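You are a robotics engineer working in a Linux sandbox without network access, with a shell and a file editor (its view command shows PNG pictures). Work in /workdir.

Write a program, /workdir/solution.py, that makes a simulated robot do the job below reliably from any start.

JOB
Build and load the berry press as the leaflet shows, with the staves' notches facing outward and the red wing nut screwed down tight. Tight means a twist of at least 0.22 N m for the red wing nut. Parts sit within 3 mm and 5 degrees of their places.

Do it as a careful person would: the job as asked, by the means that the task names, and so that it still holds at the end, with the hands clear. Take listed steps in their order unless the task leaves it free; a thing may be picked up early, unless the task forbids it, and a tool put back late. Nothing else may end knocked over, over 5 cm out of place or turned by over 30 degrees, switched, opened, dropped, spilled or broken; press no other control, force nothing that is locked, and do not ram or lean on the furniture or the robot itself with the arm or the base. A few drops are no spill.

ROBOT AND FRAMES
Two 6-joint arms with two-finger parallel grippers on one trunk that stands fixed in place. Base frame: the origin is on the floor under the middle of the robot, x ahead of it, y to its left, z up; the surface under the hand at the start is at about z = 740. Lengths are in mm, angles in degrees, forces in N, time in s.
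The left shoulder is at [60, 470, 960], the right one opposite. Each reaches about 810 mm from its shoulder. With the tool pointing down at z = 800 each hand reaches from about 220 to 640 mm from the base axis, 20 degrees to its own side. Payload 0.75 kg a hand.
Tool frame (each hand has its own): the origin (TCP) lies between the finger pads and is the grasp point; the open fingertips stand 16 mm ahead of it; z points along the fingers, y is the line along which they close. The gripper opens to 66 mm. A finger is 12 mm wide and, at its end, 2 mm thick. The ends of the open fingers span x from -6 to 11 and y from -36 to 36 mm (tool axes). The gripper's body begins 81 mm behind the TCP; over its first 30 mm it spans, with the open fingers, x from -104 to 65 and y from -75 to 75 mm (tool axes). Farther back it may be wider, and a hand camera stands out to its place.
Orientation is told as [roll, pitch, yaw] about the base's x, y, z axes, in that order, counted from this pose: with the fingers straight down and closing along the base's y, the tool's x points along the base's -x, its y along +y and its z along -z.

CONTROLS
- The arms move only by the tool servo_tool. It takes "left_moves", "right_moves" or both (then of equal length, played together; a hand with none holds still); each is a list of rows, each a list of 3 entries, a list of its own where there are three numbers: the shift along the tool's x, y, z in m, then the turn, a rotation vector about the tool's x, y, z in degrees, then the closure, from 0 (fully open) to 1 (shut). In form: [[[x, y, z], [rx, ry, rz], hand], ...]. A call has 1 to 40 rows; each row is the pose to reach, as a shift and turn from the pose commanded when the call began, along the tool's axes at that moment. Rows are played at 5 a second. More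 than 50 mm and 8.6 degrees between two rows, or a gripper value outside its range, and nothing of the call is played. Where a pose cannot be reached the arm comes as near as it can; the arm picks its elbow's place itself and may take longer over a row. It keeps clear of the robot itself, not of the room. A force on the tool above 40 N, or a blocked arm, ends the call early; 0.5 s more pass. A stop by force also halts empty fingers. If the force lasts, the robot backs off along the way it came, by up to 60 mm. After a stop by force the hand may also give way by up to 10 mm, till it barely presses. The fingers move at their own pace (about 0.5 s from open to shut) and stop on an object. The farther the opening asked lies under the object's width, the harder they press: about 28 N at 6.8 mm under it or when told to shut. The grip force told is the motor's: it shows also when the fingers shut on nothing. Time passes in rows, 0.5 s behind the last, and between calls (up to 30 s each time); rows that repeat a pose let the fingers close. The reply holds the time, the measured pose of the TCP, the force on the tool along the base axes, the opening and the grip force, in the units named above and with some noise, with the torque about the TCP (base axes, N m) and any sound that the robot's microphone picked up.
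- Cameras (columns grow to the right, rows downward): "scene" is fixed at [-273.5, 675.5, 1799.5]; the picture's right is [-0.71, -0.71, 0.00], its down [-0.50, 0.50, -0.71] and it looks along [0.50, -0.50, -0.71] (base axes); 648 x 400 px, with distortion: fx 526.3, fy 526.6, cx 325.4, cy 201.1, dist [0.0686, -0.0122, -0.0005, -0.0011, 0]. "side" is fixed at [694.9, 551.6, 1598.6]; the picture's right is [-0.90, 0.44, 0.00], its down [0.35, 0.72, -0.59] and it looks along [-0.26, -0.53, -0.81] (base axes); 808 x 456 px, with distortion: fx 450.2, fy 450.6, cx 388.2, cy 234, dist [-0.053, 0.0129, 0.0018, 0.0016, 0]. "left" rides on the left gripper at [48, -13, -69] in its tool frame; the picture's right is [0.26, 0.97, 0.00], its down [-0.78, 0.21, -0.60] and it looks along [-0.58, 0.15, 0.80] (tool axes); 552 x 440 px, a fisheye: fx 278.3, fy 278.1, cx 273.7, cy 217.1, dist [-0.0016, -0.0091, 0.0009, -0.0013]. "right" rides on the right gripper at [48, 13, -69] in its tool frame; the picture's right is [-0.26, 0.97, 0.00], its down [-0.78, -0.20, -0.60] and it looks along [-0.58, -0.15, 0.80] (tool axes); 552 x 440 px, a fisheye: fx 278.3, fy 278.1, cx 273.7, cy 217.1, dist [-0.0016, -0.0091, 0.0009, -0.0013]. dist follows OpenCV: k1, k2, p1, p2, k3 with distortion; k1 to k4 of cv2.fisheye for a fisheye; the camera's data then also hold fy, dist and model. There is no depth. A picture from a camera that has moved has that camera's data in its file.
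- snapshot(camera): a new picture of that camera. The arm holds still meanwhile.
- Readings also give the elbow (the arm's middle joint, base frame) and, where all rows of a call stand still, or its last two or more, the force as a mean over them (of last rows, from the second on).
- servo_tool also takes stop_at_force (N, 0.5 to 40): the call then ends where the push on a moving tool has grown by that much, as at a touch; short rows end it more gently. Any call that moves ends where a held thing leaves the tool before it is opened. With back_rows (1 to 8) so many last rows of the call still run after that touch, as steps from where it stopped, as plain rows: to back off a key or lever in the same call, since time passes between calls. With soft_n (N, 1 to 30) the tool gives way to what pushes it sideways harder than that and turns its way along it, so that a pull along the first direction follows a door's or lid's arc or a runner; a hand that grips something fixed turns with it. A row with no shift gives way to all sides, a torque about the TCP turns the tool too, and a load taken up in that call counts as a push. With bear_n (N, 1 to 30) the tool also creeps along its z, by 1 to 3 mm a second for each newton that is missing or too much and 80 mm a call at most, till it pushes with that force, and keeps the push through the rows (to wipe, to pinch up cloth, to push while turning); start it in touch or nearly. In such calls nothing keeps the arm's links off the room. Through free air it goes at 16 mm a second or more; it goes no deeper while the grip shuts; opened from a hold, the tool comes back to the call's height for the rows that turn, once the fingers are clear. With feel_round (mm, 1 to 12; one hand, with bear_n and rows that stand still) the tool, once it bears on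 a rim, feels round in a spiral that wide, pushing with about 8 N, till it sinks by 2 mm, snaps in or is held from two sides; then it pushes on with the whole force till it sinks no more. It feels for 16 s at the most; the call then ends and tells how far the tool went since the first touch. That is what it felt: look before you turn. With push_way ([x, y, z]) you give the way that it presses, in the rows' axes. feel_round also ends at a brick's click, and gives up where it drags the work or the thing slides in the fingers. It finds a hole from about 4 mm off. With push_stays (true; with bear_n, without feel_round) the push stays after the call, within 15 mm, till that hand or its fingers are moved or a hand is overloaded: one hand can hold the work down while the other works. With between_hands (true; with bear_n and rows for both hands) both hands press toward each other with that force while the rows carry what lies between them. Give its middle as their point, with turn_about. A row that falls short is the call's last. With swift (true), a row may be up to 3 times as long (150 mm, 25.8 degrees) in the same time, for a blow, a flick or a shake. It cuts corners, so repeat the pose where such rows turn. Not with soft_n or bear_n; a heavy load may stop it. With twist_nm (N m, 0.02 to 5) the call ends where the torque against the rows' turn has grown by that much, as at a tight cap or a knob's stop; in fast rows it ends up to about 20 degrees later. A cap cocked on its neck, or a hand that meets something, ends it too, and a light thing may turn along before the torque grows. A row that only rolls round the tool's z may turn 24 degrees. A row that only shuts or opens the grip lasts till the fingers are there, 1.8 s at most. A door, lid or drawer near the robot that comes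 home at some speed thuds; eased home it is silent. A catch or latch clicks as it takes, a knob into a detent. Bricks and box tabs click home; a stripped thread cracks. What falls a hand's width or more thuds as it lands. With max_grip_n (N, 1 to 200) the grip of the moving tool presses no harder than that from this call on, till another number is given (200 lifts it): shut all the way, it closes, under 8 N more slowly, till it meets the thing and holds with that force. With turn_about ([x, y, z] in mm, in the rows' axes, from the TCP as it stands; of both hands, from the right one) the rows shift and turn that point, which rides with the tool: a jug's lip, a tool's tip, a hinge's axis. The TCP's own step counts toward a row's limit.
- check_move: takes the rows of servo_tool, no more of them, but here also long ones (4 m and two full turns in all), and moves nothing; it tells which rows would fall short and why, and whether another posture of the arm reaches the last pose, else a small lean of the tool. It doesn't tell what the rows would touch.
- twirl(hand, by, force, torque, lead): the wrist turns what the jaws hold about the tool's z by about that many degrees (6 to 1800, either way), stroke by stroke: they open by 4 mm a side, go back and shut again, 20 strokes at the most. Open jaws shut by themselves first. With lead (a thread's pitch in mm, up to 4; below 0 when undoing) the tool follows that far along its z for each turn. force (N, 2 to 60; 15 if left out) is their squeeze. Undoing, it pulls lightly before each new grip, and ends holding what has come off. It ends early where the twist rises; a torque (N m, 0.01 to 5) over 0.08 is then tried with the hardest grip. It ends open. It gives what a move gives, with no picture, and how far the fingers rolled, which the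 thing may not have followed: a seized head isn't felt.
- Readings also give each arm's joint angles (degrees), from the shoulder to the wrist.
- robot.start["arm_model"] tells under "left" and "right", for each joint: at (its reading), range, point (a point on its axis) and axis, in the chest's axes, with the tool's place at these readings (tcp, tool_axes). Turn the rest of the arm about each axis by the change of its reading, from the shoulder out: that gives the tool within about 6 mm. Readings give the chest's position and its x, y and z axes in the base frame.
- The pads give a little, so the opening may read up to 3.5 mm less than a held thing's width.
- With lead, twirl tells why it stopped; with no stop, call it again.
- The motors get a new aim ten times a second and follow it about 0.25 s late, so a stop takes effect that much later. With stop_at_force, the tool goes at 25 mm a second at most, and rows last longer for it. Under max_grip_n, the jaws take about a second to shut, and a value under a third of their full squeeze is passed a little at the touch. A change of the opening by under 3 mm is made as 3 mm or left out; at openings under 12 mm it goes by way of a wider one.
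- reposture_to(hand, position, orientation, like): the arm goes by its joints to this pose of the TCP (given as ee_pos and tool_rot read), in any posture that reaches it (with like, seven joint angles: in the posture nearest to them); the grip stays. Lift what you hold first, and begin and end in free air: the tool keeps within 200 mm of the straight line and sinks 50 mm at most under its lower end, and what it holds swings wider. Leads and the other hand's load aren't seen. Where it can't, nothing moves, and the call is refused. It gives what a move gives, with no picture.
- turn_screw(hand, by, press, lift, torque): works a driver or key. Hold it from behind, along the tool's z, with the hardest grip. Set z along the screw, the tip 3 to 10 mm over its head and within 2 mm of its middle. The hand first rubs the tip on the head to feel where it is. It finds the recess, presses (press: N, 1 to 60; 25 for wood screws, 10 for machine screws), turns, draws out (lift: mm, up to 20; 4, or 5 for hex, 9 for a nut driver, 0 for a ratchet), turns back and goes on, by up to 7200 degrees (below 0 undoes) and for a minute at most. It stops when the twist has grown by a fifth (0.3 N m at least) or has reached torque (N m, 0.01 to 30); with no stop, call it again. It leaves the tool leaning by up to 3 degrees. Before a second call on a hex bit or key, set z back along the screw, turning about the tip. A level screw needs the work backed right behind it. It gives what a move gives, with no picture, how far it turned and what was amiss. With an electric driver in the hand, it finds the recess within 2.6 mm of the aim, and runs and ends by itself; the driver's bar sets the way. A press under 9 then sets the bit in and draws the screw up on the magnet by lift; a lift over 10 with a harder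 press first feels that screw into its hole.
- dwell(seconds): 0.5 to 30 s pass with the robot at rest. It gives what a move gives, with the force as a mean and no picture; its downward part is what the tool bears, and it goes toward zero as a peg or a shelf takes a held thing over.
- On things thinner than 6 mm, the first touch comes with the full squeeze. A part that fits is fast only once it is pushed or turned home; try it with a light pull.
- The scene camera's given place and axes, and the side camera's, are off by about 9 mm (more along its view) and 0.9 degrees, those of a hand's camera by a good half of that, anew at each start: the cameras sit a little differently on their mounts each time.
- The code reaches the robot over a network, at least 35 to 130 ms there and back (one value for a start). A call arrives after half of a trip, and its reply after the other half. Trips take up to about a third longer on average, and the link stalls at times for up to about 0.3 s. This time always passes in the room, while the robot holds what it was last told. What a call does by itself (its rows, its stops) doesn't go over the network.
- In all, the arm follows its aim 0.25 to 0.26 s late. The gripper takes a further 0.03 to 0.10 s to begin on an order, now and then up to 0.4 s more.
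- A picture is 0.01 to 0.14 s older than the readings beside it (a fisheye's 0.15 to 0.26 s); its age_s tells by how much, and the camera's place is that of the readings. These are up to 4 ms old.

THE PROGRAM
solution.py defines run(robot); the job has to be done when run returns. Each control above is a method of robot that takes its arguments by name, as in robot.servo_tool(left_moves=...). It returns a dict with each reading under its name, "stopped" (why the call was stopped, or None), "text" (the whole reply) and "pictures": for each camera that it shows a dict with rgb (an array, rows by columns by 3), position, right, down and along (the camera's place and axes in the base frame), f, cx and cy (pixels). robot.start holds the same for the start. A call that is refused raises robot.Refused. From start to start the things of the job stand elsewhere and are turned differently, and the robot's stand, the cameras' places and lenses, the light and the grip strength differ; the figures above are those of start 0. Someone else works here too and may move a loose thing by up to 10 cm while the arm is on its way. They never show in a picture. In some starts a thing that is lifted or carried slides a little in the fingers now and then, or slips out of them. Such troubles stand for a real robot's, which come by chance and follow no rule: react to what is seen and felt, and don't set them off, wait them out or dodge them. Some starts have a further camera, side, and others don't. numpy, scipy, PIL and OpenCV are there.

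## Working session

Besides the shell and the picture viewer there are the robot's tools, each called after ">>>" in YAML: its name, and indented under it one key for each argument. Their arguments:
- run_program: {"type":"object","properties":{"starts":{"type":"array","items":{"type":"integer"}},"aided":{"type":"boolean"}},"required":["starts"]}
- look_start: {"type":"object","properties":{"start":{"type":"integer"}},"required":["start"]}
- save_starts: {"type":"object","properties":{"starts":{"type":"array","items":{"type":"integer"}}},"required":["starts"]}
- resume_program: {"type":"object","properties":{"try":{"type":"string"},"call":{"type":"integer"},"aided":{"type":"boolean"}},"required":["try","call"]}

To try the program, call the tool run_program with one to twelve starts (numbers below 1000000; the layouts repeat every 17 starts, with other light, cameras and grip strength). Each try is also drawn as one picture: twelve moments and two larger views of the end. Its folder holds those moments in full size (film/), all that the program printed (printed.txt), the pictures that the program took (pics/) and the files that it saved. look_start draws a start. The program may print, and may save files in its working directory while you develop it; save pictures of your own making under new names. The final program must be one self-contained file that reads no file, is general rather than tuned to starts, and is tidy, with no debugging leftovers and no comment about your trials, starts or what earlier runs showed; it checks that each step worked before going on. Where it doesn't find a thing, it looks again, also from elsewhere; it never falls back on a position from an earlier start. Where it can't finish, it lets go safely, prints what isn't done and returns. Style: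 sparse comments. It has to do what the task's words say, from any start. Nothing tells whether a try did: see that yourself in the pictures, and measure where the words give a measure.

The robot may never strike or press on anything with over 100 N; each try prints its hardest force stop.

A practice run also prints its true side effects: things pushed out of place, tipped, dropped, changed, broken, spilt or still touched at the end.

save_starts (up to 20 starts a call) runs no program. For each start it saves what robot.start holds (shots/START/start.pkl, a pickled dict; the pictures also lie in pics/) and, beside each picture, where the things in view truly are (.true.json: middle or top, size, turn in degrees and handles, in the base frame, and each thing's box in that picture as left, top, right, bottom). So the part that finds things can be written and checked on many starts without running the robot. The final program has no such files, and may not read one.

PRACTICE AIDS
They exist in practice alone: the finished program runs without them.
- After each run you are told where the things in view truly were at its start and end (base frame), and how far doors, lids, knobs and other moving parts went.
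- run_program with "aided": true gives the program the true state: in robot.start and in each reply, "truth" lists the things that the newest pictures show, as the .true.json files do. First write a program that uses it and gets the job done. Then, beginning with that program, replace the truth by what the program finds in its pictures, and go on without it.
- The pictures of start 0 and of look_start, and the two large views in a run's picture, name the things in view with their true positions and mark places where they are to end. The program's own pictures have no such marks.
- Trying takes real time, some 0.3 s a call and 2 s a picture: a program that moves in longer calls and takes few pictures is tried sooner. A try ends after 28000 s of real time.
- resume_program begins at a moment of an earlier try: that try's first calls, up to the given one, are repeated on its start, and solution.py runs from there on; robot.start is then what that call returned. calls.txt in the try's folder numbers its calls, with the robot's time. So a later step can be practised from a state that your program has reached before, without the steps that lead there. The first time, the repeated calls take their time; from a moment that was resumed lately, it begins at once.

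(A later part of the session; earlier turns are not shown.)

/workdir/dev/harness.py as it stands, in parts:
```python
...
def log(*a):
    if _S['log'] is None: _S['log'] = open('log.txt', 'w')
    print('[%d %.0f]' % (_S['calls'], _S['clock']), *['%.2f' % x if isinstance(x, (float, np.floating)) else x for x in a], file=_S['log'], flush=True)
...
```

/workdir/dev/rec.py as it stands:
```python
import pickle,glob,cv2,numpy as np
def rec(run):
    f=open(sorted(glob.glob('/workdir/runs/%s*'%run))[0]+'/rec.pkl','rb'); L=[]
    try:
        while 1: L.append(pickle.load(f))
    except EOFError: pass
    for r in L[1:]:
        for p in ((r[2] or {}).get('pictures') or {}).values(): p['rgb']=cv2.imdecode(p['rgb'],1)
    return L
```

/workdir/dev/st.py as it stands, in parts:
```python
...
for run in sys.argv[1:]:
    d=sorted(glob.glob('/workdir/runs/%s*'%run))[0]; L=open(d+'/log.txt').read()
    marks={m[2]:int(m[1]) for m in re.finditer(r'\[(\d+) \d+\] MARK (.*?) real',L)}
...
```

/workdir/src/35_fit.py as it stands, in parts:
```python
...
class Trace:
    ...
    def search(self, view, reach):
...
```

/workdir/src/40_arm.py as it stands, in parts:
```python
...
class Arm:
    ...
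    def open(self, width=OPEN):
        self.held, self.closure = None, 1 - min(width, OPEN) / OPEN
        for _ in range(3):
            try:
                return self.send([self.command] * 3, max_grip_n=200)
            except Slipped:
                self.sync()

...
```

```bash
cd /workdir && cat dev/cl.py dev/ov.py dev/harness.py dev/replay.py; W=170 ./lg 026_start52 | awk '/plan hoop/{f=1} f' | head -40
```

```text
"""cl.py RUN a b : compact readings of calls a..b"""
import pickle,glob,sys,numpy as np
np.set_printoptions(precision=1,suppress=True,linewidth=200)
def head(run):
    f=open(sorted(glob.glob('/workdir/runs/%s*'%run))[0]+'/rec.pkl','rb')
    try:
        while 1:
            r=pickle.load(f)
            if isinstance(r,tuple) and r[2]: r[2].pop('pictures',None); yield r
    except EOFError: pass
if __name__=='__main__':
  a,b=int(sys.argv[2]),int(sys.argv[3])
  for name,kw,o in head(sys.argv[1]):
    if o['call']>b: break
    if o['call']>=a:
        s=kw.get('hand') or kw.get('camera') or ('left' if 'left_moves' in kw else 'right'); m=kw.get(s+'_moves')
        if name=='snapshot': print(o['call'],'snap',s); continue
        f=lambda v,p=0:' '.join('%.*f'%(p,x) for x in v)
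        print(o['call'],'%.0f'%o['clock'],s[0],name[:5],('%d rows to %s | %s | %.2f'%(len(m),f(np.array(m[-1][0])*1000),f(m[-1][1]),m[-1][2])) if m else '', {k:v for k,v in kw.items() if 'moves' not in k and k not in('hand','position','orientation')} or '','->',f(o[s+'_ee_pos'],1),'|',f(o[s+'_tool_rot']),'F',f(o[s+'_force']),'T',f(o[s+'_wrist_torque'],2),'w',o[s+'_gripper_width'],o[s+'_grasp_force'],(o['stopped'] or '')[:int(sys.argv[4]) if len(sys.argv)>4 else 60])
"""ov.py RUN cols scale name... [CROP=l,t,r,b env, in 2x px]"""
import sys,glob,os,cv2
from tools import grid
d=sorted(glob.glob('/workdir/runs/%s*'%sys.argv[1]))[0]; s=float(sys.argv[3]); L=[]
crop=[int(x) for x in os.environ.get('CROP','100,200,1004,880').split(',')]
for n in sys.argv[4:]:
    for f in sorted(glob.glob(f'{d}/ov/{int(n):03d}_*'))[-1:]:
        a=cv2.imread(f)[crop[1]:crop[3],crop[0]:crop[2]]; a=cv2.resize(a,None,fx=s,fy=s,interpolation=cv2.INTER_AREA); cv2.putText(a,n,(4,14),0,.5,(0,255,255)); L.append(a)
if os.path.exists('/workdir/tmp/a.png'): os.remove('/workdir/tmp/a.png')
grid(L,int(sys.argv[2]))


# ---------------------------------------------------------------- dev harness
import pickle as _pk, time as _time, os as _os, traceback as _tb, sys as _sys
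np.set_printoptions(precision=1, suppress=True, linewidth=200)
RESUME = None
_S = dict(calls=0, pics=0, t0=_time.time(), log=None, rec=None, clock=0, shows=0)
def log(*a):
    if _S['log'] is None: _S['log'] = open('log.txt', 'w')
    print('[%d %.0f]' % (_S['calls'], _S['clock']), *['%.2f' % x if isinstance(x, (float, np.floating)) else x for x in a], file=_S['log'], flush=True)
def show(view, bodies):
    _os.makedirs('ov', exist_ok=True); B = list(bodies.values()); th = solids(view, B)
    a = (255 * (view.pic['rgb'][:, :, ::-1] / 255.) ** .7).astype(np.uint8); a = cv2.resize(a, None, fx=2, fy=2, interpolation=cv2.INTER_CUBIC)
    for b in B:
        for s, at in b.parts if b.seen else ():
            t = Trace(view, s, b.placed(view) @ at, th)
            for u, r in zip(t.uv, t.rim): cv2.circle(a, tuple((((u + .5) * 2 - .5) * 16).astype(int).tolist()), 14, (0, 255, 255) if b.held else (0, 0, 255) if r else (255, 0, 255), -1, cv2.LINE_AA, 4)
    _S['shows'] += 1; cv2.imwrite('ov/%03d_%d.jpg' % (_S['calls'], _S['shows']), a[::-1, ::-1], [1, 85])
class _Pk(_pk.Pickler):
    def persistent_id(s, o):
        if isinstance(o, _Rec): return ('robot',)
        if isinstance(o, Kind): return ('kind', [k for k, v in globals().items() if v is o][0])
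        if isinstance(o, Grasp): return ('grasp', *[(list(GRASPS).index(k), v.index(o)) for k, v in GRASPS.items() if o in v][0])
        if isinstance(o, Seat): return ('seat', list(SEATS).index(o.kind), SEATS[o.kind].index(o))
    def reducer_override(s, o):
        if type(o) in (Arm, Thing): return (dict, (), None, None, iter([('__cls', type(o).__name__)] + list(o.__dict__.items())))
        return NotImplemented
def true_error(b, t):
    tr = _S.get('truth') or []; tr = tr.get('things', tr) if isinstance(tr, dict) else tr
    base = [x for x in tr if x['name'] == 'press base']; p = apply(t.T, t.kind.middle)
    c = [x for x in tr if x['name'].split()[-1] == t.kind.name.split()[-1] and norm(x['centre'] - p) < 14]
    if not c or not t.seat: return ''
    B = pose(*base[0]['centre'][:2], TABLE, yaw_of(b.base)) @ pose(y=8.4) if base else b.base
    S = B @ t.seat.at; d = apply(inv(S), c[0]['centre'])
    return 'TRUE%s %s yaw %.1f tilt %s base %s' % ('' if base else '?', d[:3] - [0, 0, t.kind.middle[2]], wrap(c[0]['yaw'] - yaw_of(S), 180), c[0]['tilt'], (B - b.base)[:2, 3])
def mark(b, name):
    _os.makedirs('ck', exist_ok=True); log('MARK', name, 'real %.0f' % (_time.time() - _S['t0']))
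    _keep(b)
def _keep(b):
    try: _os.makedirs('ck', exist_ok=True); _Pk(open('ck/%d.pkl' % _S['calls'], 'wb')).dump(b.__dict__)
    except Exception as e: log('NOKEEP', e)
def revive(b):
    _S['b'] = b
    if not RESUME: return b
    class U(_pk.Unpickler):
        def persistent_load(s, p): return b.arms['left'].robot if p[0] == 'robot' else globals()[p[1]] if p[0] == 'kind' else GRASPS[list(GRASPS)[p[1]]][p[2]] if p[0] == 'grasp' else SEATS[list(SEATS)[p[1]]][p[2]]
    memo = {}
    def back(o):
        if id(o) in memo: return memo[id(o)]
        if isinstance(o, dict) and '__cls' in o:
            x = memo[id(o)] = object.__new__(globals()[o['__cls']]); x.__dict__.update({k: back(v) if k != 'reply' else v for k, v in o.items() if k != '__cls'}); return x
        if isinstance(o, Counter): return o
        if isinstance(o, dict): return {k: back(v) for k, v in o.items()}
        return [back(v) for v in o] if isinstance(o, list) else o
    d = U(open(RESUME, 'rb')).load(); b.__dict__.update(back(d)); _S['calls'] = int(RESUME.split('/')[-1][:-4]); return b
class _Rec:
    def __init__(s, r): s.r, s.start, s.Refused = r, r.start, r.Refused; s.f = open('rec.pkl', 'wb'); _pk.dump({k: v for k, v in r.start.items() if k != 'pictures'}, s.f)
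    def __getattr__(s, name):
        def call(**kw):
            try: out = getattr(s.r, name)(**kw)
            except s.Refused as e: log('REFUSED', name, e); _pk.dump((name, kw, None), s.f); raise
            _S['calls'] += 1; _S['clock'] = out.get('clock', _S['clock'])
            keep = dict(out); _S['truth'] = out.get('truth', _S.get('truth'))
            if out.get('pictures'): keep['pictures'] = {k: dict(p, rgb=cv2.imencode('.png', p['rgb'])[1]) for k, p in out['pictures'].items()}
            keep['call'] = _S['calls']; _pk.dump((name, kw, keep), s.f); s.f.flush()
            if name == 'snapshot' and _S.get('b'): _keep(_S['b'])
            if 'sound' in out['text'].lower() or 'hear' in out['text'].lower(): log('SOUND', [l for l in out['text'].split('\n') if 'sound' in l.lower() or 'hear' in l.lower()])
            return out
        return call
_run = run
def run(robot):
    try: _run(_Rec(robot))
    except Exception: log(_tb.format_exc()); print(_tb.format_exc().split('\n')[-2][:100])
    log('END real %.0f' % (_time.time() - _S['t0']))
"""state(run,call) -> builder at that checkpoint, whose arms' picture() gives the recorded one"""
from tools import *
from rec import rec as _rec
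import functools,time
use(globals()); exec(open('/workdir/dev/harness.py').read())
def log(*a): print(*['%.2f'%x if isinstance(x,(float,np.floating)) else x for x in a])
SHOWN=[]
def overlay(view,bodies,s=2,label=''):
    B=list(bodies.values()) if isinstance(bodies,dict) else bodies; th=solids(view,B); G=[]
    for b in B:
        for sh,at in b.parts if b.seen else ():
            t=Trace(view,sh,b.placed(view)@at,th); G+=[(t.uv[t.rim],(0,255,255) if b.held else (0,0,255)),(t.uv[~t.rim],(255,255,0) if b.held else (255,0,255))]
    return draw(view.pic['rgb'],G,s=s,label=label)
def show(view,bodies): SHOWN.append((view,bodies))
def out(L,cols=2,crop=None,s=1):
    if os.path.exists('/workdir/tmp/a.png'): os.remove('/workdir/tmp/a.png')
    if crop: L=[a[crop[1]:crop[3],crop[0]:crop[2]] for a in L]
    grid([cv2.resize(a,None,fx=s,fy=s,interpolation=cv2.INTER_AREA) for a in L],cols)
@functools.lru_cache(3)
def calls(run): return {r[2]['call']:r for r in _rec(run)[1:] if r[2]}
class Fake(_Rec):
    start=pickle.load(open('/workdir/shots/0/start.pkl','rb'))
    def __init__(s,run,call): s.run,s.call=run,call
    def snapshot(s,camera): return calls(s.run)[s.call][2]
def state(run,call):
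    global RESUME
    RESUME=sorted(glob.glob('/workdir/runs/%s*'%run))[0]+'/ck/%d.pkl'%call
    b=revive(Builder(Fake(run,call)))
    try: b.arm=b.arms[calls(run)[call][1]['camera']]
    except KeyError: pass
    return b
[461 749] plan hoop 0 cost 1.3 70 [52]
[461 749] move left 25 lean 0 [423.5 341.5 740] [413.1 125.6 867.6] True
[463 755] arrived [0.9 1 1.3 -0.1 -0.5 -0.1]
[464 755] sight hoop score 0.60 merit 0.21 [-2 -4.7 0 0 0 -0.8] [-2.2 0.4 3.2 0.7 0.4 -0.1]
[467 759] settled [-0.4 -0.3 -0.3 -0.4 0 0]
[469 762] settled [1.5 -0.6 0.8 -0.3 -0.8 0.1]
[470 763] gripped 24.80 24.50 32.80 [-1.4 0.3 -0.6 0.4 0.7 -0.1]
[472 769] arrived [0.5 0.5 -2.7 0.6 0.3 0]
[473 769] grip 0.52 0.62 [2.4 -0.4 -1.7 -0.6 -0.5 -0.6]
[473 769] aim 0.58 [-0.8 -1.1 0.4 -0.1 -0.3 -0.3]
[477 775] settled [0 -0.1 -0.9 0.1 0.3 0]
[478 775] grip 0.63 0.64 [0 0 -0.1 -0.1 -0.2 -0.1]
[478 775] aim 0.58 [-0.3 0 0 0.1 0 0]
[478 775] gate [0.3 -0.1 -0.9 0.2 0.6 0.1]
[479 778] sunk to 8 [0.1 -0.5 -7.5 0.2 0.8 0.1] [0.3 -1.1 1]
[480 778] sunk to 5 [0.2 -0.6 -4 0 0.6 0.1] [-1.7 1.3 -0.7]
[482 780] STOPPED stopped in row 1 (left hand): the force on the tool passed its limit at 40 N (the readings are from after the stop); the commanded pose is now the measu
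[487 786] PLACED hoop score 0.56 [-1.1 -0.4 -2 2.2 -0.4]
[487 786] seated hoop score 0.54 [-0.5 -0.9 0 0 0.4] 
[487 786] MARK hoop real 1108
[487 786] plan half board 0 cost 14.8 8 [102, 100]
[487 786] move right 78 lean 12 [368.7 -313.7 740] [399 -20 740] False
[488 793] arrived [0.7 -1.1 4.8 0.1 -0.8 -0.1]
[489 797] arrived [-0.1 0.6 1.7 0.2 -0.4 -0.4]
[490 797] sight half board score 0.70 merit 0.27 [1.9 -1.7 0 0 0 0.4] [0.8 0.8 1.6 -0.4 -0.2 0]
[491 799] settled [-0.1 -0.2 0.6 -0.3 0.3 -0.1]
[493 802] settled [-0.7 -0.6 0.4 -0.4 -0.4 -0.1]
[494 803] gripped 14.60 15 33.00 [0.5 0.8 -0.3 0.4 0.4 0.1]
[497 813] arrived [-1.5 -0.9 -0.6 -0.1 0.1 0.2]
[498 813] grip 0.63 0.65 [0.1 0.1 -0.1 0.3 -0.2 -0.1]
[499 815] settled [-1.8 -1 -0.7 -0.3 0.3 0]
[500 816] sunk to -2 [-1.6 -1.1 1.3 -0.4 0.3 0] [-0.6 -0.8 4.9]
[504 822] plan half board 0 cost 9.0 8 [49, 100]
[504 822] move left 58 lean 24 [399 -20 740] [440.3 121.4 852] True
[505 830] arrived [-1.3 -0.4 7 -0.2 -1.3 -0.1]
[506 836] arrived [-1.1 -1.8 -0.6 0.2 0.3 0.1]
[507 836] sight half board score 0.69 merit 0.22 [1.6 0.4 0 0 0 0.6] [-0.4 -0.6 1.9 0.3 0.5 0]
[510 840] settled [0 -0.5 0.9 0 0 0.2]
[511 842] settled [0.8 0.7 0.9 0.1 0 0.2]
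[512 843] gripped 14.60 15 32.60 [-0.5 -0.8 -0.9 -0.2 -0.1 0]
```

```bash
cd /workdir/dev && python3 cl.py 026_start52 478 487 200; python3 cl.py 026_start48 343 350;  python3 cl.py 026_start49 366 373; python3 cl.py 026_start51 366 376; CROP=200,100,904,780 python3 ov.py 026_start48 2 0.8 343 350
```

```text
478 snap left
479 778 l servo 7 rows to 2 0 22 | -1 1 0 | 1.00  -> 418.0 219.3 895.3 | 3 1 -4 F 0 -1 1 T 0.37 0.22 0.01 w 24.8 33.1 
480 778 l servo 2 rows to -1 -0 2 | 0 -0 0 | 1.00  -> 417.9 219.3 892.2 | 3 1 -4 F -2 1 -1 T 0.35 0.16 0.03 w 24.8 32.8 
481 779 l servo 1 rows to -1 -1 -5 | 0 -0 0 | 1.00  -> 417.5 219.8 891.9 | 4 1 -4 F -0 -0 -3 T 0.36 0.16 0.05 w 24.8 33.3 
482 780 l servo 3 rows to 0 0 0 | 0 0 0 | 0.48 {'max_grip_n': 200} -> 418.4 219.3 894.1 | 3 1 -5 F -2 2 1 T -0.17 -0.19 -0.01 w 34.7 0.1 stopped in row 1 (left hand): the force on the tool passed its limit at 40 N (the readings are from after the stop); the commanded pose is now the measured one
483 781 l repos   -> 418.3 219.4 894.1 | 3 1 -5 F -1 1 -1 T -0.13 -0.10 0.01 w 34.7 0.1 
484 782 l servo 3 rows to 0 0 0 | 0 0 0 | 0.48 {'max_grip_n': 200} -> 418.2 219.4 894.3 | 3 1 -5 F -1 2 -2 T -0.20 -0.19 0.02 w 34.7 0.1 
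485 784 l servo 6 rows to -1 1 -53 | 0 -1 -0 | 0.48  -> 419.4 218.6 938.9 | 3 1 -4 F 1 -0 -5 T -0.14 -0.20 0.02 w 34.7 0.1 
486 786 l servo 3 rows to 0 0 0 | 0 0 0 | 0.00 {'max_grip_n': 200} -> 419.1 217.9 940.2 | 3 1 -4 F 2 -1 -5 T -0.03 -0.14 -0.04 w 65.7 0.2 
487 snap left
343 snap left
344 574 l servo 7 rows to 3 2 20 | -1 1 0 | 1.00  -> 386.2 184.6 897.1 | 1 0 1 F 0 -1 1 T 0.50 0.10 -0.05 w 24.7 25.9 
345 576 l servo 3 rows to -0 -1 5 | 0 -0 -0 | 1.00  -> 386.4 184.2 892.5 | 0 0 1 F 1 -0 2 T 0.45 0.08 -0.08 w 24.7 26.0 
346 576 l servo 1 rows to -1 0 -6 | 0 -1 -0 | 1.00  -> 386.4 184.3 892.3 | 1 0 1 F 2 -1 -2 T 0.16 0.00 0.02 w 24.7 25.6 
347 578 l servo 3 rows to 0 0 0 | 0 0 0 | 0.48 {'max_grip_n': 200} -> 386.9 185.5 892.8 | 1 0 1 F -1 2 -2 T -0.18 -0.03 -0.01 w 34.2 0.2 
348 580 l servo 6 rows to -2 0 -53 | 0 -1 0 | 0.48  -> 386.7 184.8 937.8 | 1 0 1 F 1 -1 -6 T -0.21 -0.11 0.04 w 34.8 0.1 
349 581 l servo 3 rows to 0 0 0 | 0 0 0 | 0.00 {'max_grip_n': 200} -> 386.8 184.7 938.8 | 1 0 1 F 1 -2 -6 T -0.23 -0.09 0.01 w 65.7 0.0 
350 snap left
366 snap left
367 606 l servo 7 rows to 3 3 22 | -1 1 -0 | 1.00  -> 400.3 177.4 894.3 | -1 -0 -7 F 1 -1 1 T 0.39 0.11 -0.01 w 24.6 33.1 
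368 607 l servo 2 rows to -0 -0 3 | 0 -0 -0 | 1.00  -> 400.6 177.1 893.8 | -1 -0 -7 F 2 -3 8 T 0.29 0.09 -0.05 w 24.6 33.3 
369 608 l servo 1 rows to -2 -1 -8 | 0 -1 0 | 1.00  -> 400.0 177.2 893.8 | -1 -0 -8 F -4 4 -4 T 0.21 -0.25 -0.02 w 24.6 33.5 
370 610 l servo 3 rows to 0 0 0 | 0 0 0 | 0.48 {'max_grip_n': 200} -> 400.7 178.4 894.0 | -1 -0 -8 F -2 3 -0 T -0.05 -0.19 0.00 w 34.6 0.2 
371 612 l servo 6 rows to -1 -2 -53 | 0 -1 1 | 0.48  -> 400.2 178.0 938.8 | -1 -0 -8 F 1 -0 -5 T -0.15 -0.18 0.02 w 34.6 0.1 
372 613 l servo 3 rows to 0 0 0 | 0 0 0 | 0.00 {'max_grip_n': 200} -> 400.3 177.8 939.7 | -1 -0 -8 F 1 -1 -5 T -0.12 -0.20 -0.04 w 65.7 0.1 
373 snap left
366 snap left
367 619 l servo 6 rows to 2 -2 8 | -0 1 -1 | 1.00  -> 324.4 148.0 911.6 | 1 2 8 F 1 -0 0 T 0.38 0.18 -0.03 w 24.7 19.7 
368 620 l servo 2 rows to -1 1 -7 | 0 -1 0 | 1.00  -> 324.0 148.8 911.6 | 2 2 7 F 4 -6 -4 T 0.11 -0.02 0.02 w 24.7 19.9 
369 snap left
370 623 l servo 7 rows to 0 1 21 | -1 0 -0 | 1.00  -> 323.0 149.9 899.2 | 2 2 7 F 2 -1 1 T 0.42 0.19 0.02 w 24.7 20.0 
371 624 l servo 2 rows to 0 0 4 | -0 0 0 | 1.00  -> 323.1 149.9 895.3 | 2 2 7 F -1 -1 1 T 0.39 0.24 0.03 w 24.7 20.1 
372 625 l servo 1 rows to -1 -1 -5 | 1 -0 -0 | 1.00  -> 323.0 150.0 895.2 | 2 2 7 F 2 -2 -2 T 0.32 0.12 0.03 w 24.7 19.8 
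373 626 l servo 3 rows to 0 0 0 | 0 0 0 | 0.48 {'max_grip_n': 200} -> 323.0 149.8 895.4 | 2 2 7 F -2 3 -2 T -0.10 -0.10 -0.01 w 34.8 0.1 
374 628 l servo 6 rows to 1 -1 -53 | 1 -1 0 | 0.48  -> 323.3 149.4 941.5 | 2 2 7 F 0 0 -6 T -0.13 -0.16 0.00 w 34.8 0.1 
375 630 l servo 3 rows to 0 0 0 | 0 0 0 | 0.00 {'max_grip_n': 200} -> 323.1 149.4 942.0 | 2 2 7 F 1 -1 0 T -0.08 -0.10 0.00 w 65.8 0.1 
376 snap left
```

View /workdir/tmp/a.png

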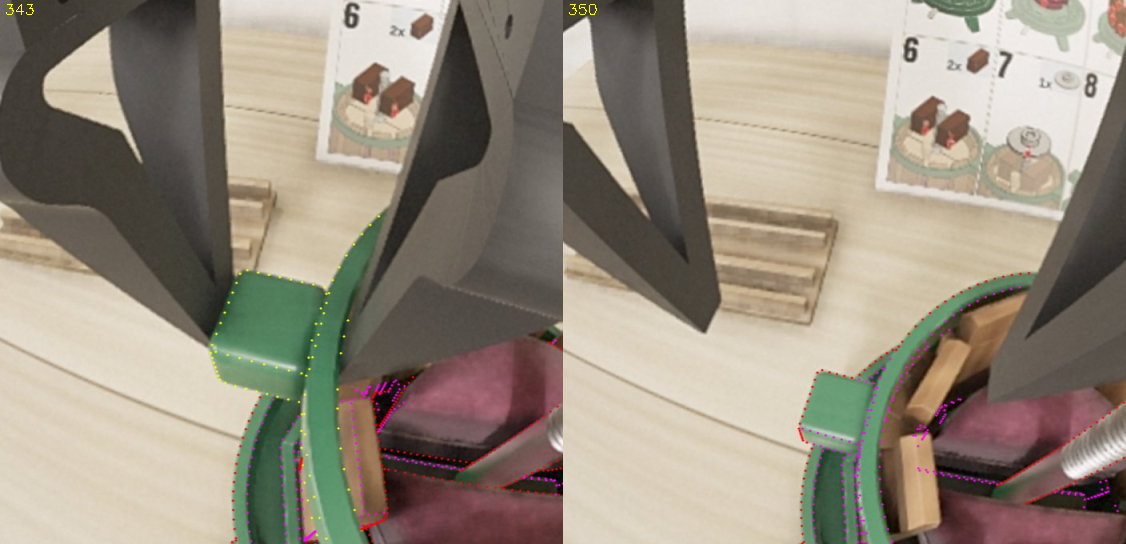

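```bash
cd /workdir && for d in runs/01[6-9]* runs/02*; do [ -f $d/log.txt ] && grep -H "RECOVER.*dropped\|left the" $d/log.txt | sed -E 's/runs\///; s/\/log.txt//; s/ +/ /g' | cut -c1-190; done; echo; for d in runs/01[6-9]* runs/02*; do [ -f $d/log.txt ] && echo -n "$(basename $d):$(grep -c '\] gripped [0-9]' $d/log.txt) "; done; echo; cat > dev/gs.py <<'E'
"""gs.py RUN : grip fit scores per kind"""
import sys,glob,re,collections,numpy as np
S=collections.defaultdict(list)
for run in sys.argv[1:]:
  for d in sorted(glob.glob('/workdir/runs/%s*'%run)):
    for l in open(d+'/log.txt'):
        m=re.match(r'\[(\d+) \d+\] (.*)',l)
        if not m: continue
        t=m[2]
        if t.startswith('plan'): k=re.match(r'plan (.*?) \d',t)[1]
        if t.startswith('move'): lean=int(re.search(r'lean (\d+)',t)[1])
        if t.startswith('grip '): a=t.split(); S[k,lean>30].append((float(a[1]),float(a[2])))
for k,v in sorted(S.items()): v=np.array(v); print(k,len(v),np.percentile(v.max(1),[0,5,25,50,75]).round(2),'slid %.2f'%(v[:,1]>v[:,0]+.03).mean())
E
python3 dev/gs.py 026
```

```text
017_start5:[268 404] STOPPED stopped in row 6 (left hand): the held thing left the tool; the commanded pose is now the measured one
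017_start5:<run_path>.Slipped: stopped in row 6 (left hand): the held thing left the tool; the commanded pose is now the measured one
018_start0:[139 211] STOPPED stopped in row 5 (right hand): the held thing left the tool; the commanded pose is now the measured one
018_start0:[139 211] RECOVER pulp bag held dropped [ 333.8 -144.3 888.3] 0.00
018_start12:[329 490] STOPPED stopped in row 3 (left hand): the held thing left the tool; the commanded pose is now the measured one
018_start12:[329 490] RECOVER stave held dropped [530.2 239.4 942.4] 0.00
019_start0:[734 1181] STOPPED stopped in row 22 (left hand): the held thing left the tool; the commanded pose is now the measured one
019_start7:[86 148] STOPPED stopped in row 4 (right hand): the held thing left the tool; the commanded pose is now the measured one
019_start7:[86 148] RECOVER pulp bag held dropped [ 240.3 -254.8 923.5] 0.00
021_start19:[52 98] STOPPED stopped in row 8 (left hand): the held thing left the tool; the commanded pose is now the measured one
021_start19:[52 98] RECOVER pulp bag held dropped [ 366.7 -30.4 1020.8] 0.00
021_start19:<run_path>.Slipped: stopped in row 8 (left hand): the held thing left the tool; the commanded pose is now the measured one
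021_start20:[43 78] STOPPED stopped in row 7 (left hand): the held thing left the tool; the commanded pose is now the measured one
022_start27:[193 307] STOPPED stopped in row 5 (left hand): the held thing left the tool; the commanded pose is now the measured one
022_start27:[193 307] RECOVER pulp bag held dropped [322. 51.6 983.8] 7.00
023_start25:[320 434] STOPPED stopped in row 1 (left hand): the held thing left the tool; the commanded pose is now the measured one
023_start25:[320 434] RECOVER pulp bag held dropped [467.1 191.5 873. ] 0.00
023_start27:[252 358] STOPPED stopped in row 5 (left hand): the held thing left the tool; the commanded pose is now the measured one
023_start27:[252 358] RECOVER pulp bag held dropped [379.2 109.7 989.5] 0.00
024_start39:[324 500] STOPPED stopped in row 1 (left hand): the held thing left the tool; the commanded pose is now the measured one
024_start39:[324 500] RECOVER hoop held dropped [352.8 471.5 787.8] 0.00
024_start42:[447 714] STOPPED stopped in row 5 (left hand): the held thing left the tool; the commanded pose is now the measured one
024_start42:[447 714] RECOVER half board held dropped [349.7 14.7 908.1] 0.00
024_start42:[463 740] STOPPED stopped in row 5 (left hand): the held thing left the tool; the commanded pose is now the measured one
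024_start42:[463 740] RECOVER half board held dropped [358.7 14.6 914.3] 0.00
024_start43:[483 756] STOPPED stopped in row 6 (left hand): the held thing left the tool; the commanded pose is now the measured one
024_start43:[483 756] RECOVER hoop held dropped [379.8 423.8 913.9] 0.00
025_start46:[338 549] STOPPED stopped in row 9 (left hand): the held thing left the tool; the commanded pose is now the measured one
025_start46:[338 549] RECOVER hoop held dropped [393.3 307.8 964.3] 0.00

016_start0:7 017_start0:0 017_start5:11 017_start6:0 018_start0:17 018_start10:21 018_start11:18 018_start12:17 018_start13:3 018_start14:14 018_start15:5 018_start16:16 018_start9:22 019_start0:22 019_start16:21 019_start7:3 020_start7:0 021_start17:1 021_start19:1 021_start20:1 021_start25:1 021_start27:1 021_start33:1 022_start17:23 022_start19:18 022_start20:13 022_start25:34 022_start27:5 022_start33:22 023_start17:11 023_start25:14 023_start27:5 024_start34:22 024_start35:36 024_start36:26 024_start37:21 024_start38:26 024_start39:22 024_start40:13 024_start41:25 024_start42:23 024_start43:20 025_start44:25 025_start45:22 025_start46:26 025_start47:17 026_start48:26 026_start49:22 026_start50:25 026_start51:23 026_start52:28 026_start53:27 
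('block', False) 43 [0.44 0.55 0.62 0.67 0.71] slid 0.21
('block', True) 5 [0.45 0.47 0.57 0.58 0.72] slid 0.60
('half board', False) 178 [0.26 0.33 0.44 0.54 0.62] slid 0.38
('half board', True) 30 [0.34 0.36 0.48 0.56 0.61] slid 0.20
('hoop', False) 24 [0.35 0.36 0.37 0.58 0.62] slid 0.46
('plate', False) 16 [0.48 0.51 0.54 0.58 0.61] slid 0.06
('plate', True) 20 [0.26 0.29 0.55 0.56 0.59] slid 0.20
('pulp bag', False) 16 [0.65 0.65 0.68 0.73 0.76] slid 0.19
('pulp bag', True) 26 [0.53 0.53 0.57 0.64 0.67] slid 0.38
('stave', False) 143 [0.54 0.65 0.69 0.72 0.75] slid 0.07
('stave', True) 2 [0.71 0.71 0.71 0.71 0.71] slid 0.00
('wing nut', False) 11 [0.31 0.31 0.41 0.52 0.56] slid 0.27
('wing nut', True) 6 [0.27 0.27 0.28 0.31 0.34] slid 0.33
```

```bash
cd /workdir/dev && python3 cl.py 018_start12 322 331 | cut -c1-210; echo; python3 cl.py 017_start5 263 268| cut -c1-210; echo; python3 cl.py 019_start0 729 735| cut -c1-210; echo; python3 cl.py 024_start43 480 484| cut -c1-210; echo;  python3 cl.py 025_start46 335 339| cut -c1-210; echo;  python3 cl.py 024_start42 443 447| cut -c1-210;  python3 cl.py 024_start42 460 463| cut -c1-210; python3 cl.py 024_start39 321 324| cut -c1-210
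```

```text
322 480 l servo 24 rows to -212 -19 73 | 1 4 143 | 0.00  -> 523.1 240.6 887.0 | -2 3 -82 F 1 -2 3 T 0.06 0.28 0.03 w 65.9 0.0 
323 snap left
324 482 l servo 4 rows to 1 3 17 | 1 0 0 | 0.79  -> 525.0 244.2 870.9 | -3 4 -83 F -3 3 2 T 0.00 0.14 0.01 w 13.8 0.1 
325 484 l servo 7 rows to -4 0 29 | -0 -0 0 | 0.79  -> 526.6 243.0 842.4 | -3 3 -83 F 2 -1 4 T 0.06 0.24 -0.01 w 13.8 0.0 
326 485 l servo 2 rows to 1 0 -9 | -0 -0 -0 | 0.79  -> 524.0 244.4 842.8 | -3 4 -83 F -6 3 -0 T -0.13 -0.18 0.00 w 13.8 0.0 
327 486 l servo 3 rows to 0 0 0 | 0 0 0 | 1.00 {'max_grip_n': 200} -> 524.1 244.4 843.0 | -3 4 -83 F -4 2 0 T -0.11 -0.20 0.04 w 7.4 25.3 
328 488 l servo 5 rows to 1 0 -29 | -1 -0 -0 | 1.00  -> 523.6 245.1 860.1 | -4 4 -83 F 2 -0 -6 T -0.11 -0.25 0.00 w 7.4 25.3 
329 490 l servo 20 rows to -187 -215 -40 | -2 -1 -71 | 1.00  -> 522.1 245.9 941.4 | -4 4 -82 F 8 -3 4 T 0.09 0.22 0.06 w 0.0 19.6 stopped in row 3 (left hand): the held thing left the tool; 
330 490 l repos   -> 522.2 245.8 941.4 | -4 4 -82 F -7 4 -3 T -0.13 -0.21 -0.01 w 0.0 19.9 
331 493 l servo 8 rows to 2 -2 -39 | -1 -1 -0 | 1.00  -> 523.2 245.4 971.6 | -4 4 -82 F -2 1 -6 T -0.14 -0.22 -0.01 w 0.0 19.9 

263 397 l servo 3 rows to 0 2 6 | -0 0 -1 | 0.00  -> 517.7 524.3 880.5 | 3 3 94 F 13 1 -3 T -0.06 0.29 -0.01 w 65.9 0.1 
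264 snap left
265 399 l servo 5 rows to 2 4 25 | 1 -1 1 | 0.76  -> 515.0 522.3 867.9 | 0 2 93 F -1 1 3 T -0.14 0.26 0.03 w 15.1 0.1 
266 400 l servo 6 rows to 1 0 27 | -0 0 0 | 0.76  -> 514.5 521.3 841.3 | 0 2 93 F 1 1 4 T -0.04 0.30 0.00 w 15.1 0.0 
267 402 l servo 3 rows to 0 0 0 | 0 0 0 | 1.00 {'max_grip_n': 200} -> 514.6 521.3 841.2 | 0 2 93 F -1 0 6 T 0.20 0.12 -0.07 w 7.6 21.9 
268 404 l servo 6 rows to -0 -6 -37 | 2 -0 -0 | 1.00  -> 517.4 520.7 863.0 | 0 2 93 F 2 -1 1 T -0.05 0.28 0.02 w 0.0 16.8 stopped in row 6 (left hand): the held thing left the tool; 

729 1168 l servo 4 rows to -1 -0 -25 | 1 -2 -10 | 0.27  -> 336.6 68.3 967.9 | -1 0 -24 F 7 -9 9 T 0.39 -0.05 -0.07 w 47.5 0.0 
730 1170 l servo 4 rows to 0 -1 -1 | 0 -0 -9 | 0.27  -> 336.8 68.8 968.0 | -1 0 -15 F 9 -9 10 T 0.31 0.01 -0.13 w 47.5 0.1 
731 1171 l servo 4 rows to 0 -1 -1 | 0 0 -9 | 0.27  -> 336.7 69.3 968.4 | -1 0 -6 F 1 2 4 T 0.02 -0.20 -0.08 w 47.5 0.1 
732 1172 l servo 4 rows to -1 -1 -1 | 0 -0 -9 | 0.27  -> 337.2 69.7 968.5 | -1 1 3 F 1 3 5 T 0.00 -0.09 -0.05 w 48.2 1.4 
733 1174 l servo 3 rows to 0 0 0 | 0 0 0 | 1.00 {'max_grip_n': 200} -> 335.8 71.6 967.9 | -1 1 3 F 4 -0 9 T 0.42 0.16 -0.08 w 13.3 28.4 
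734 1181 l servo 23 rows to 0 0 0 | 0 0 180 | 1.00 {'twist_nm': 0.3} -> 323.5 61.3 967.9 | 1 -2 -166 F -1 -1 3 T 0.17 0.12 0.03 w 0.0 19.9 stopped in row 22 (left hand): the held thing left the tool;
735 1182 l servo 1 rows to 0 1 -6 | -1 0 0 | 1.00  -> 323.3 61.3 968.0 | 1 -2 -166 F 0 -1 -2 T 0.11 0.08 0.02 w 0.0 20.1 

480 750 l servo 6 rows to -2 -0 27 | -0 -0 0 | 0.51  -> 344.7 445.1 757.1 | -0 2 7 F -2 1 4 T -0.05 0.30 0.06 w 32.0 0.0 
481 752 l servo 3 rows to 0 0 0 | 0 0 0 | 1.00 {'max_grip_n': 200} -> 344.8 445.0 757.1 | -0 2 7 F -2 1 6 T 0.48 0.19 -0.09 w 24.8 24.5 
482 753 l servo 5 rows to -8 -2 -30 | 0 -2 0 | 1.00  -> 346.9 444.6 777.1 | -0 2 6 F -0 0 -12 T 0.30 -0.28 -0.01 w 24.8 26.0 
483 756 l servo 21 rows to -35 -217 -129 | -0 2 2 | 1.00  -> 368.1 424.6 908.8 | -1 2 6 F -2 -0 0 T 0.06 -0.11 -0.01 w 0.0 20.3 stopped in row 6 (left hand): the held thing left the tool; 
484 756 l repos   -> 368.3 424.6 908.9 | -1 2 6 F 4 -0 -2 T 0.04 0.30 -0.01 w 0.0 19.3 

335 543 l servo 2 rows to 5 1 -3 | 0 1 0 | 0.51  -> 362.9 378.5 757.5 | 0 3 -18 F 1 -0 -4 T -0.03 -0.23 -0.04 w 32.0 0.0 
336 544 l servo 3 rows to 0 0 0 | 0 0 0 | 1.00 {'max_grip_n': 200} -> 362.7 378.3 757.6 | 0 3 -17 F 1 -0 0 T 0.16 -0.32 0.00 w 24.6 31.2 
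337 546 l servo 4 rows to -4 0 -26 | -0 -1 -0 | 1.00  -> 361.8 378.2 776.4 | 0 4 -18 F -1 0 -11 T 0.28 -0.34 -0.06 w 24.6 30.8 
338 549 l servo 20 rows to -48 -203 -134 | -1 -0 -20 | 1.00  -> 386.2 312.1 961.6 | 2 3 -11 F 1 -0 0 T -0.01 -0.03 0.02 w 0.0 24.1 stopped in row 9 (left hand): the held thing left the tool; 
339 550 l repos   -> 386.1 312.1 961.6 | 2 3 -11 F 1 -1 -2 T -0.05 -0.07 0.01 w 0.0 24.1 

443 706 l servo 4 rows to -1 2 23 | -0 0 -0 | 0.64  -> 318.1 -4.8 799.9 | -1 10 -4 F 2 -2 4 T 0.24 0.22 -0.01 w 23.9 0.0 
444 708 l servo 6 rows to 2 0 27 | 0 -0 0 | 0.64  -> 312.6 -5.4 773.9 | -1 10 -4 F 2 -1 4 T 0.28 0.10 -0.08 w 23.9 0.1 
445 710 l servo 3 rows to 0 0 0 | 0 0 0 | 1.00 {'max_grip_n': 200} -> 312.6 -5.5 773.7 | -1 10 -4 F 2 -2 6 T 0.28 0.09 -0.09 w 14.4 33.3 
446 711 l servo 6 rows to 1 -6 -38 | 1 -1 0 | 1.00  -> 312.5 -5.7 790.2 | -1 10 -4 F 4 -7 -6 T -0.26 -0.19 0.05 w 14.4 32.7 
447 714 l servo 21 rows to -139 168 -168 | -1 -0 -4 | 1.00  -> 343.9 5.6 904.0 | -0 10 -4 F -8 12 -3 T -0.29 -0.12 0.03 w 0.0 26.1 stopped in row 5 (left hand): the held thing left the tool; 
460 735 l servo 3 rows to -2 -3 2 | 0 -0 0 | 0.64  -> 337.8 -4.6 774.5 | -2 10 4 F -9 13 4 T 0.02 -0.11 -0.01 w 24.5 0.0 
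461 737 l servo 3 rows to 0 0 0 | 0 0 0 | 1.00 {'max_grip_n': 200} -> 337.9 -4.7 774.4 | -2 10 4 F -7 11 3 T -0.06 0.07 -0.01 w 14.4 33.2 
462 738 l servo 5 rows to 3 -4 -34 | 1 -1 0 | 1.00  -> 337.4 -4.2 791.1 | -1 10 4 F 4 -8 -6 T -0.30 -0.12 0.10 w 14.4 32.8 
463 740 l servo 20 rows to -136 141 -168 | -3 -1 4 | 1.00  -> 353.7 4.8 910.5 | -1 10 4 F -9 12 -3 T -0.27 -0.14 0.05 w 0.0 23.0 stopped in row 5 (left hand): the held thing left the tool; 
321 496 l servo 2 rows to -8 0 -5 | -0 -2 0 | 0.51  -> 343.1 468.6 756.5 | -1 -0 -3 F 0 -1 -1 T 0.04 0.27 -0.03 w 31.9 0.1 
322 497 l servo 3 rows to 0 0 0 | 0 0 0 | 1.00 {'max_grip_n': 200} -> 343.4 468.3 756.6 | -1 -0 -3 F -1 -0 0 T 0.23 0.28 -0.02 w 24.6 24.0 
323 498 l servo 4 rows to -6 -1 -25 | 0 -1 -0 | 1.00  -> 347.8 468.4 778.9 | -1 -1 -3 F -1 -1 -8 T 0.08 -0.26 -0.07 w 26.3 0.0 
324 500 l servo 21 rows to -50 -229 -127 | 1 3 2 | 1.00  -> 349.3 468.0 784.9 | -1 -1 -3 F -2 -0 1 T 0.06 0.00 -0.01 w 0.0 18.7 stopped in row 1 (left hand): the held thing left the tool; 
```

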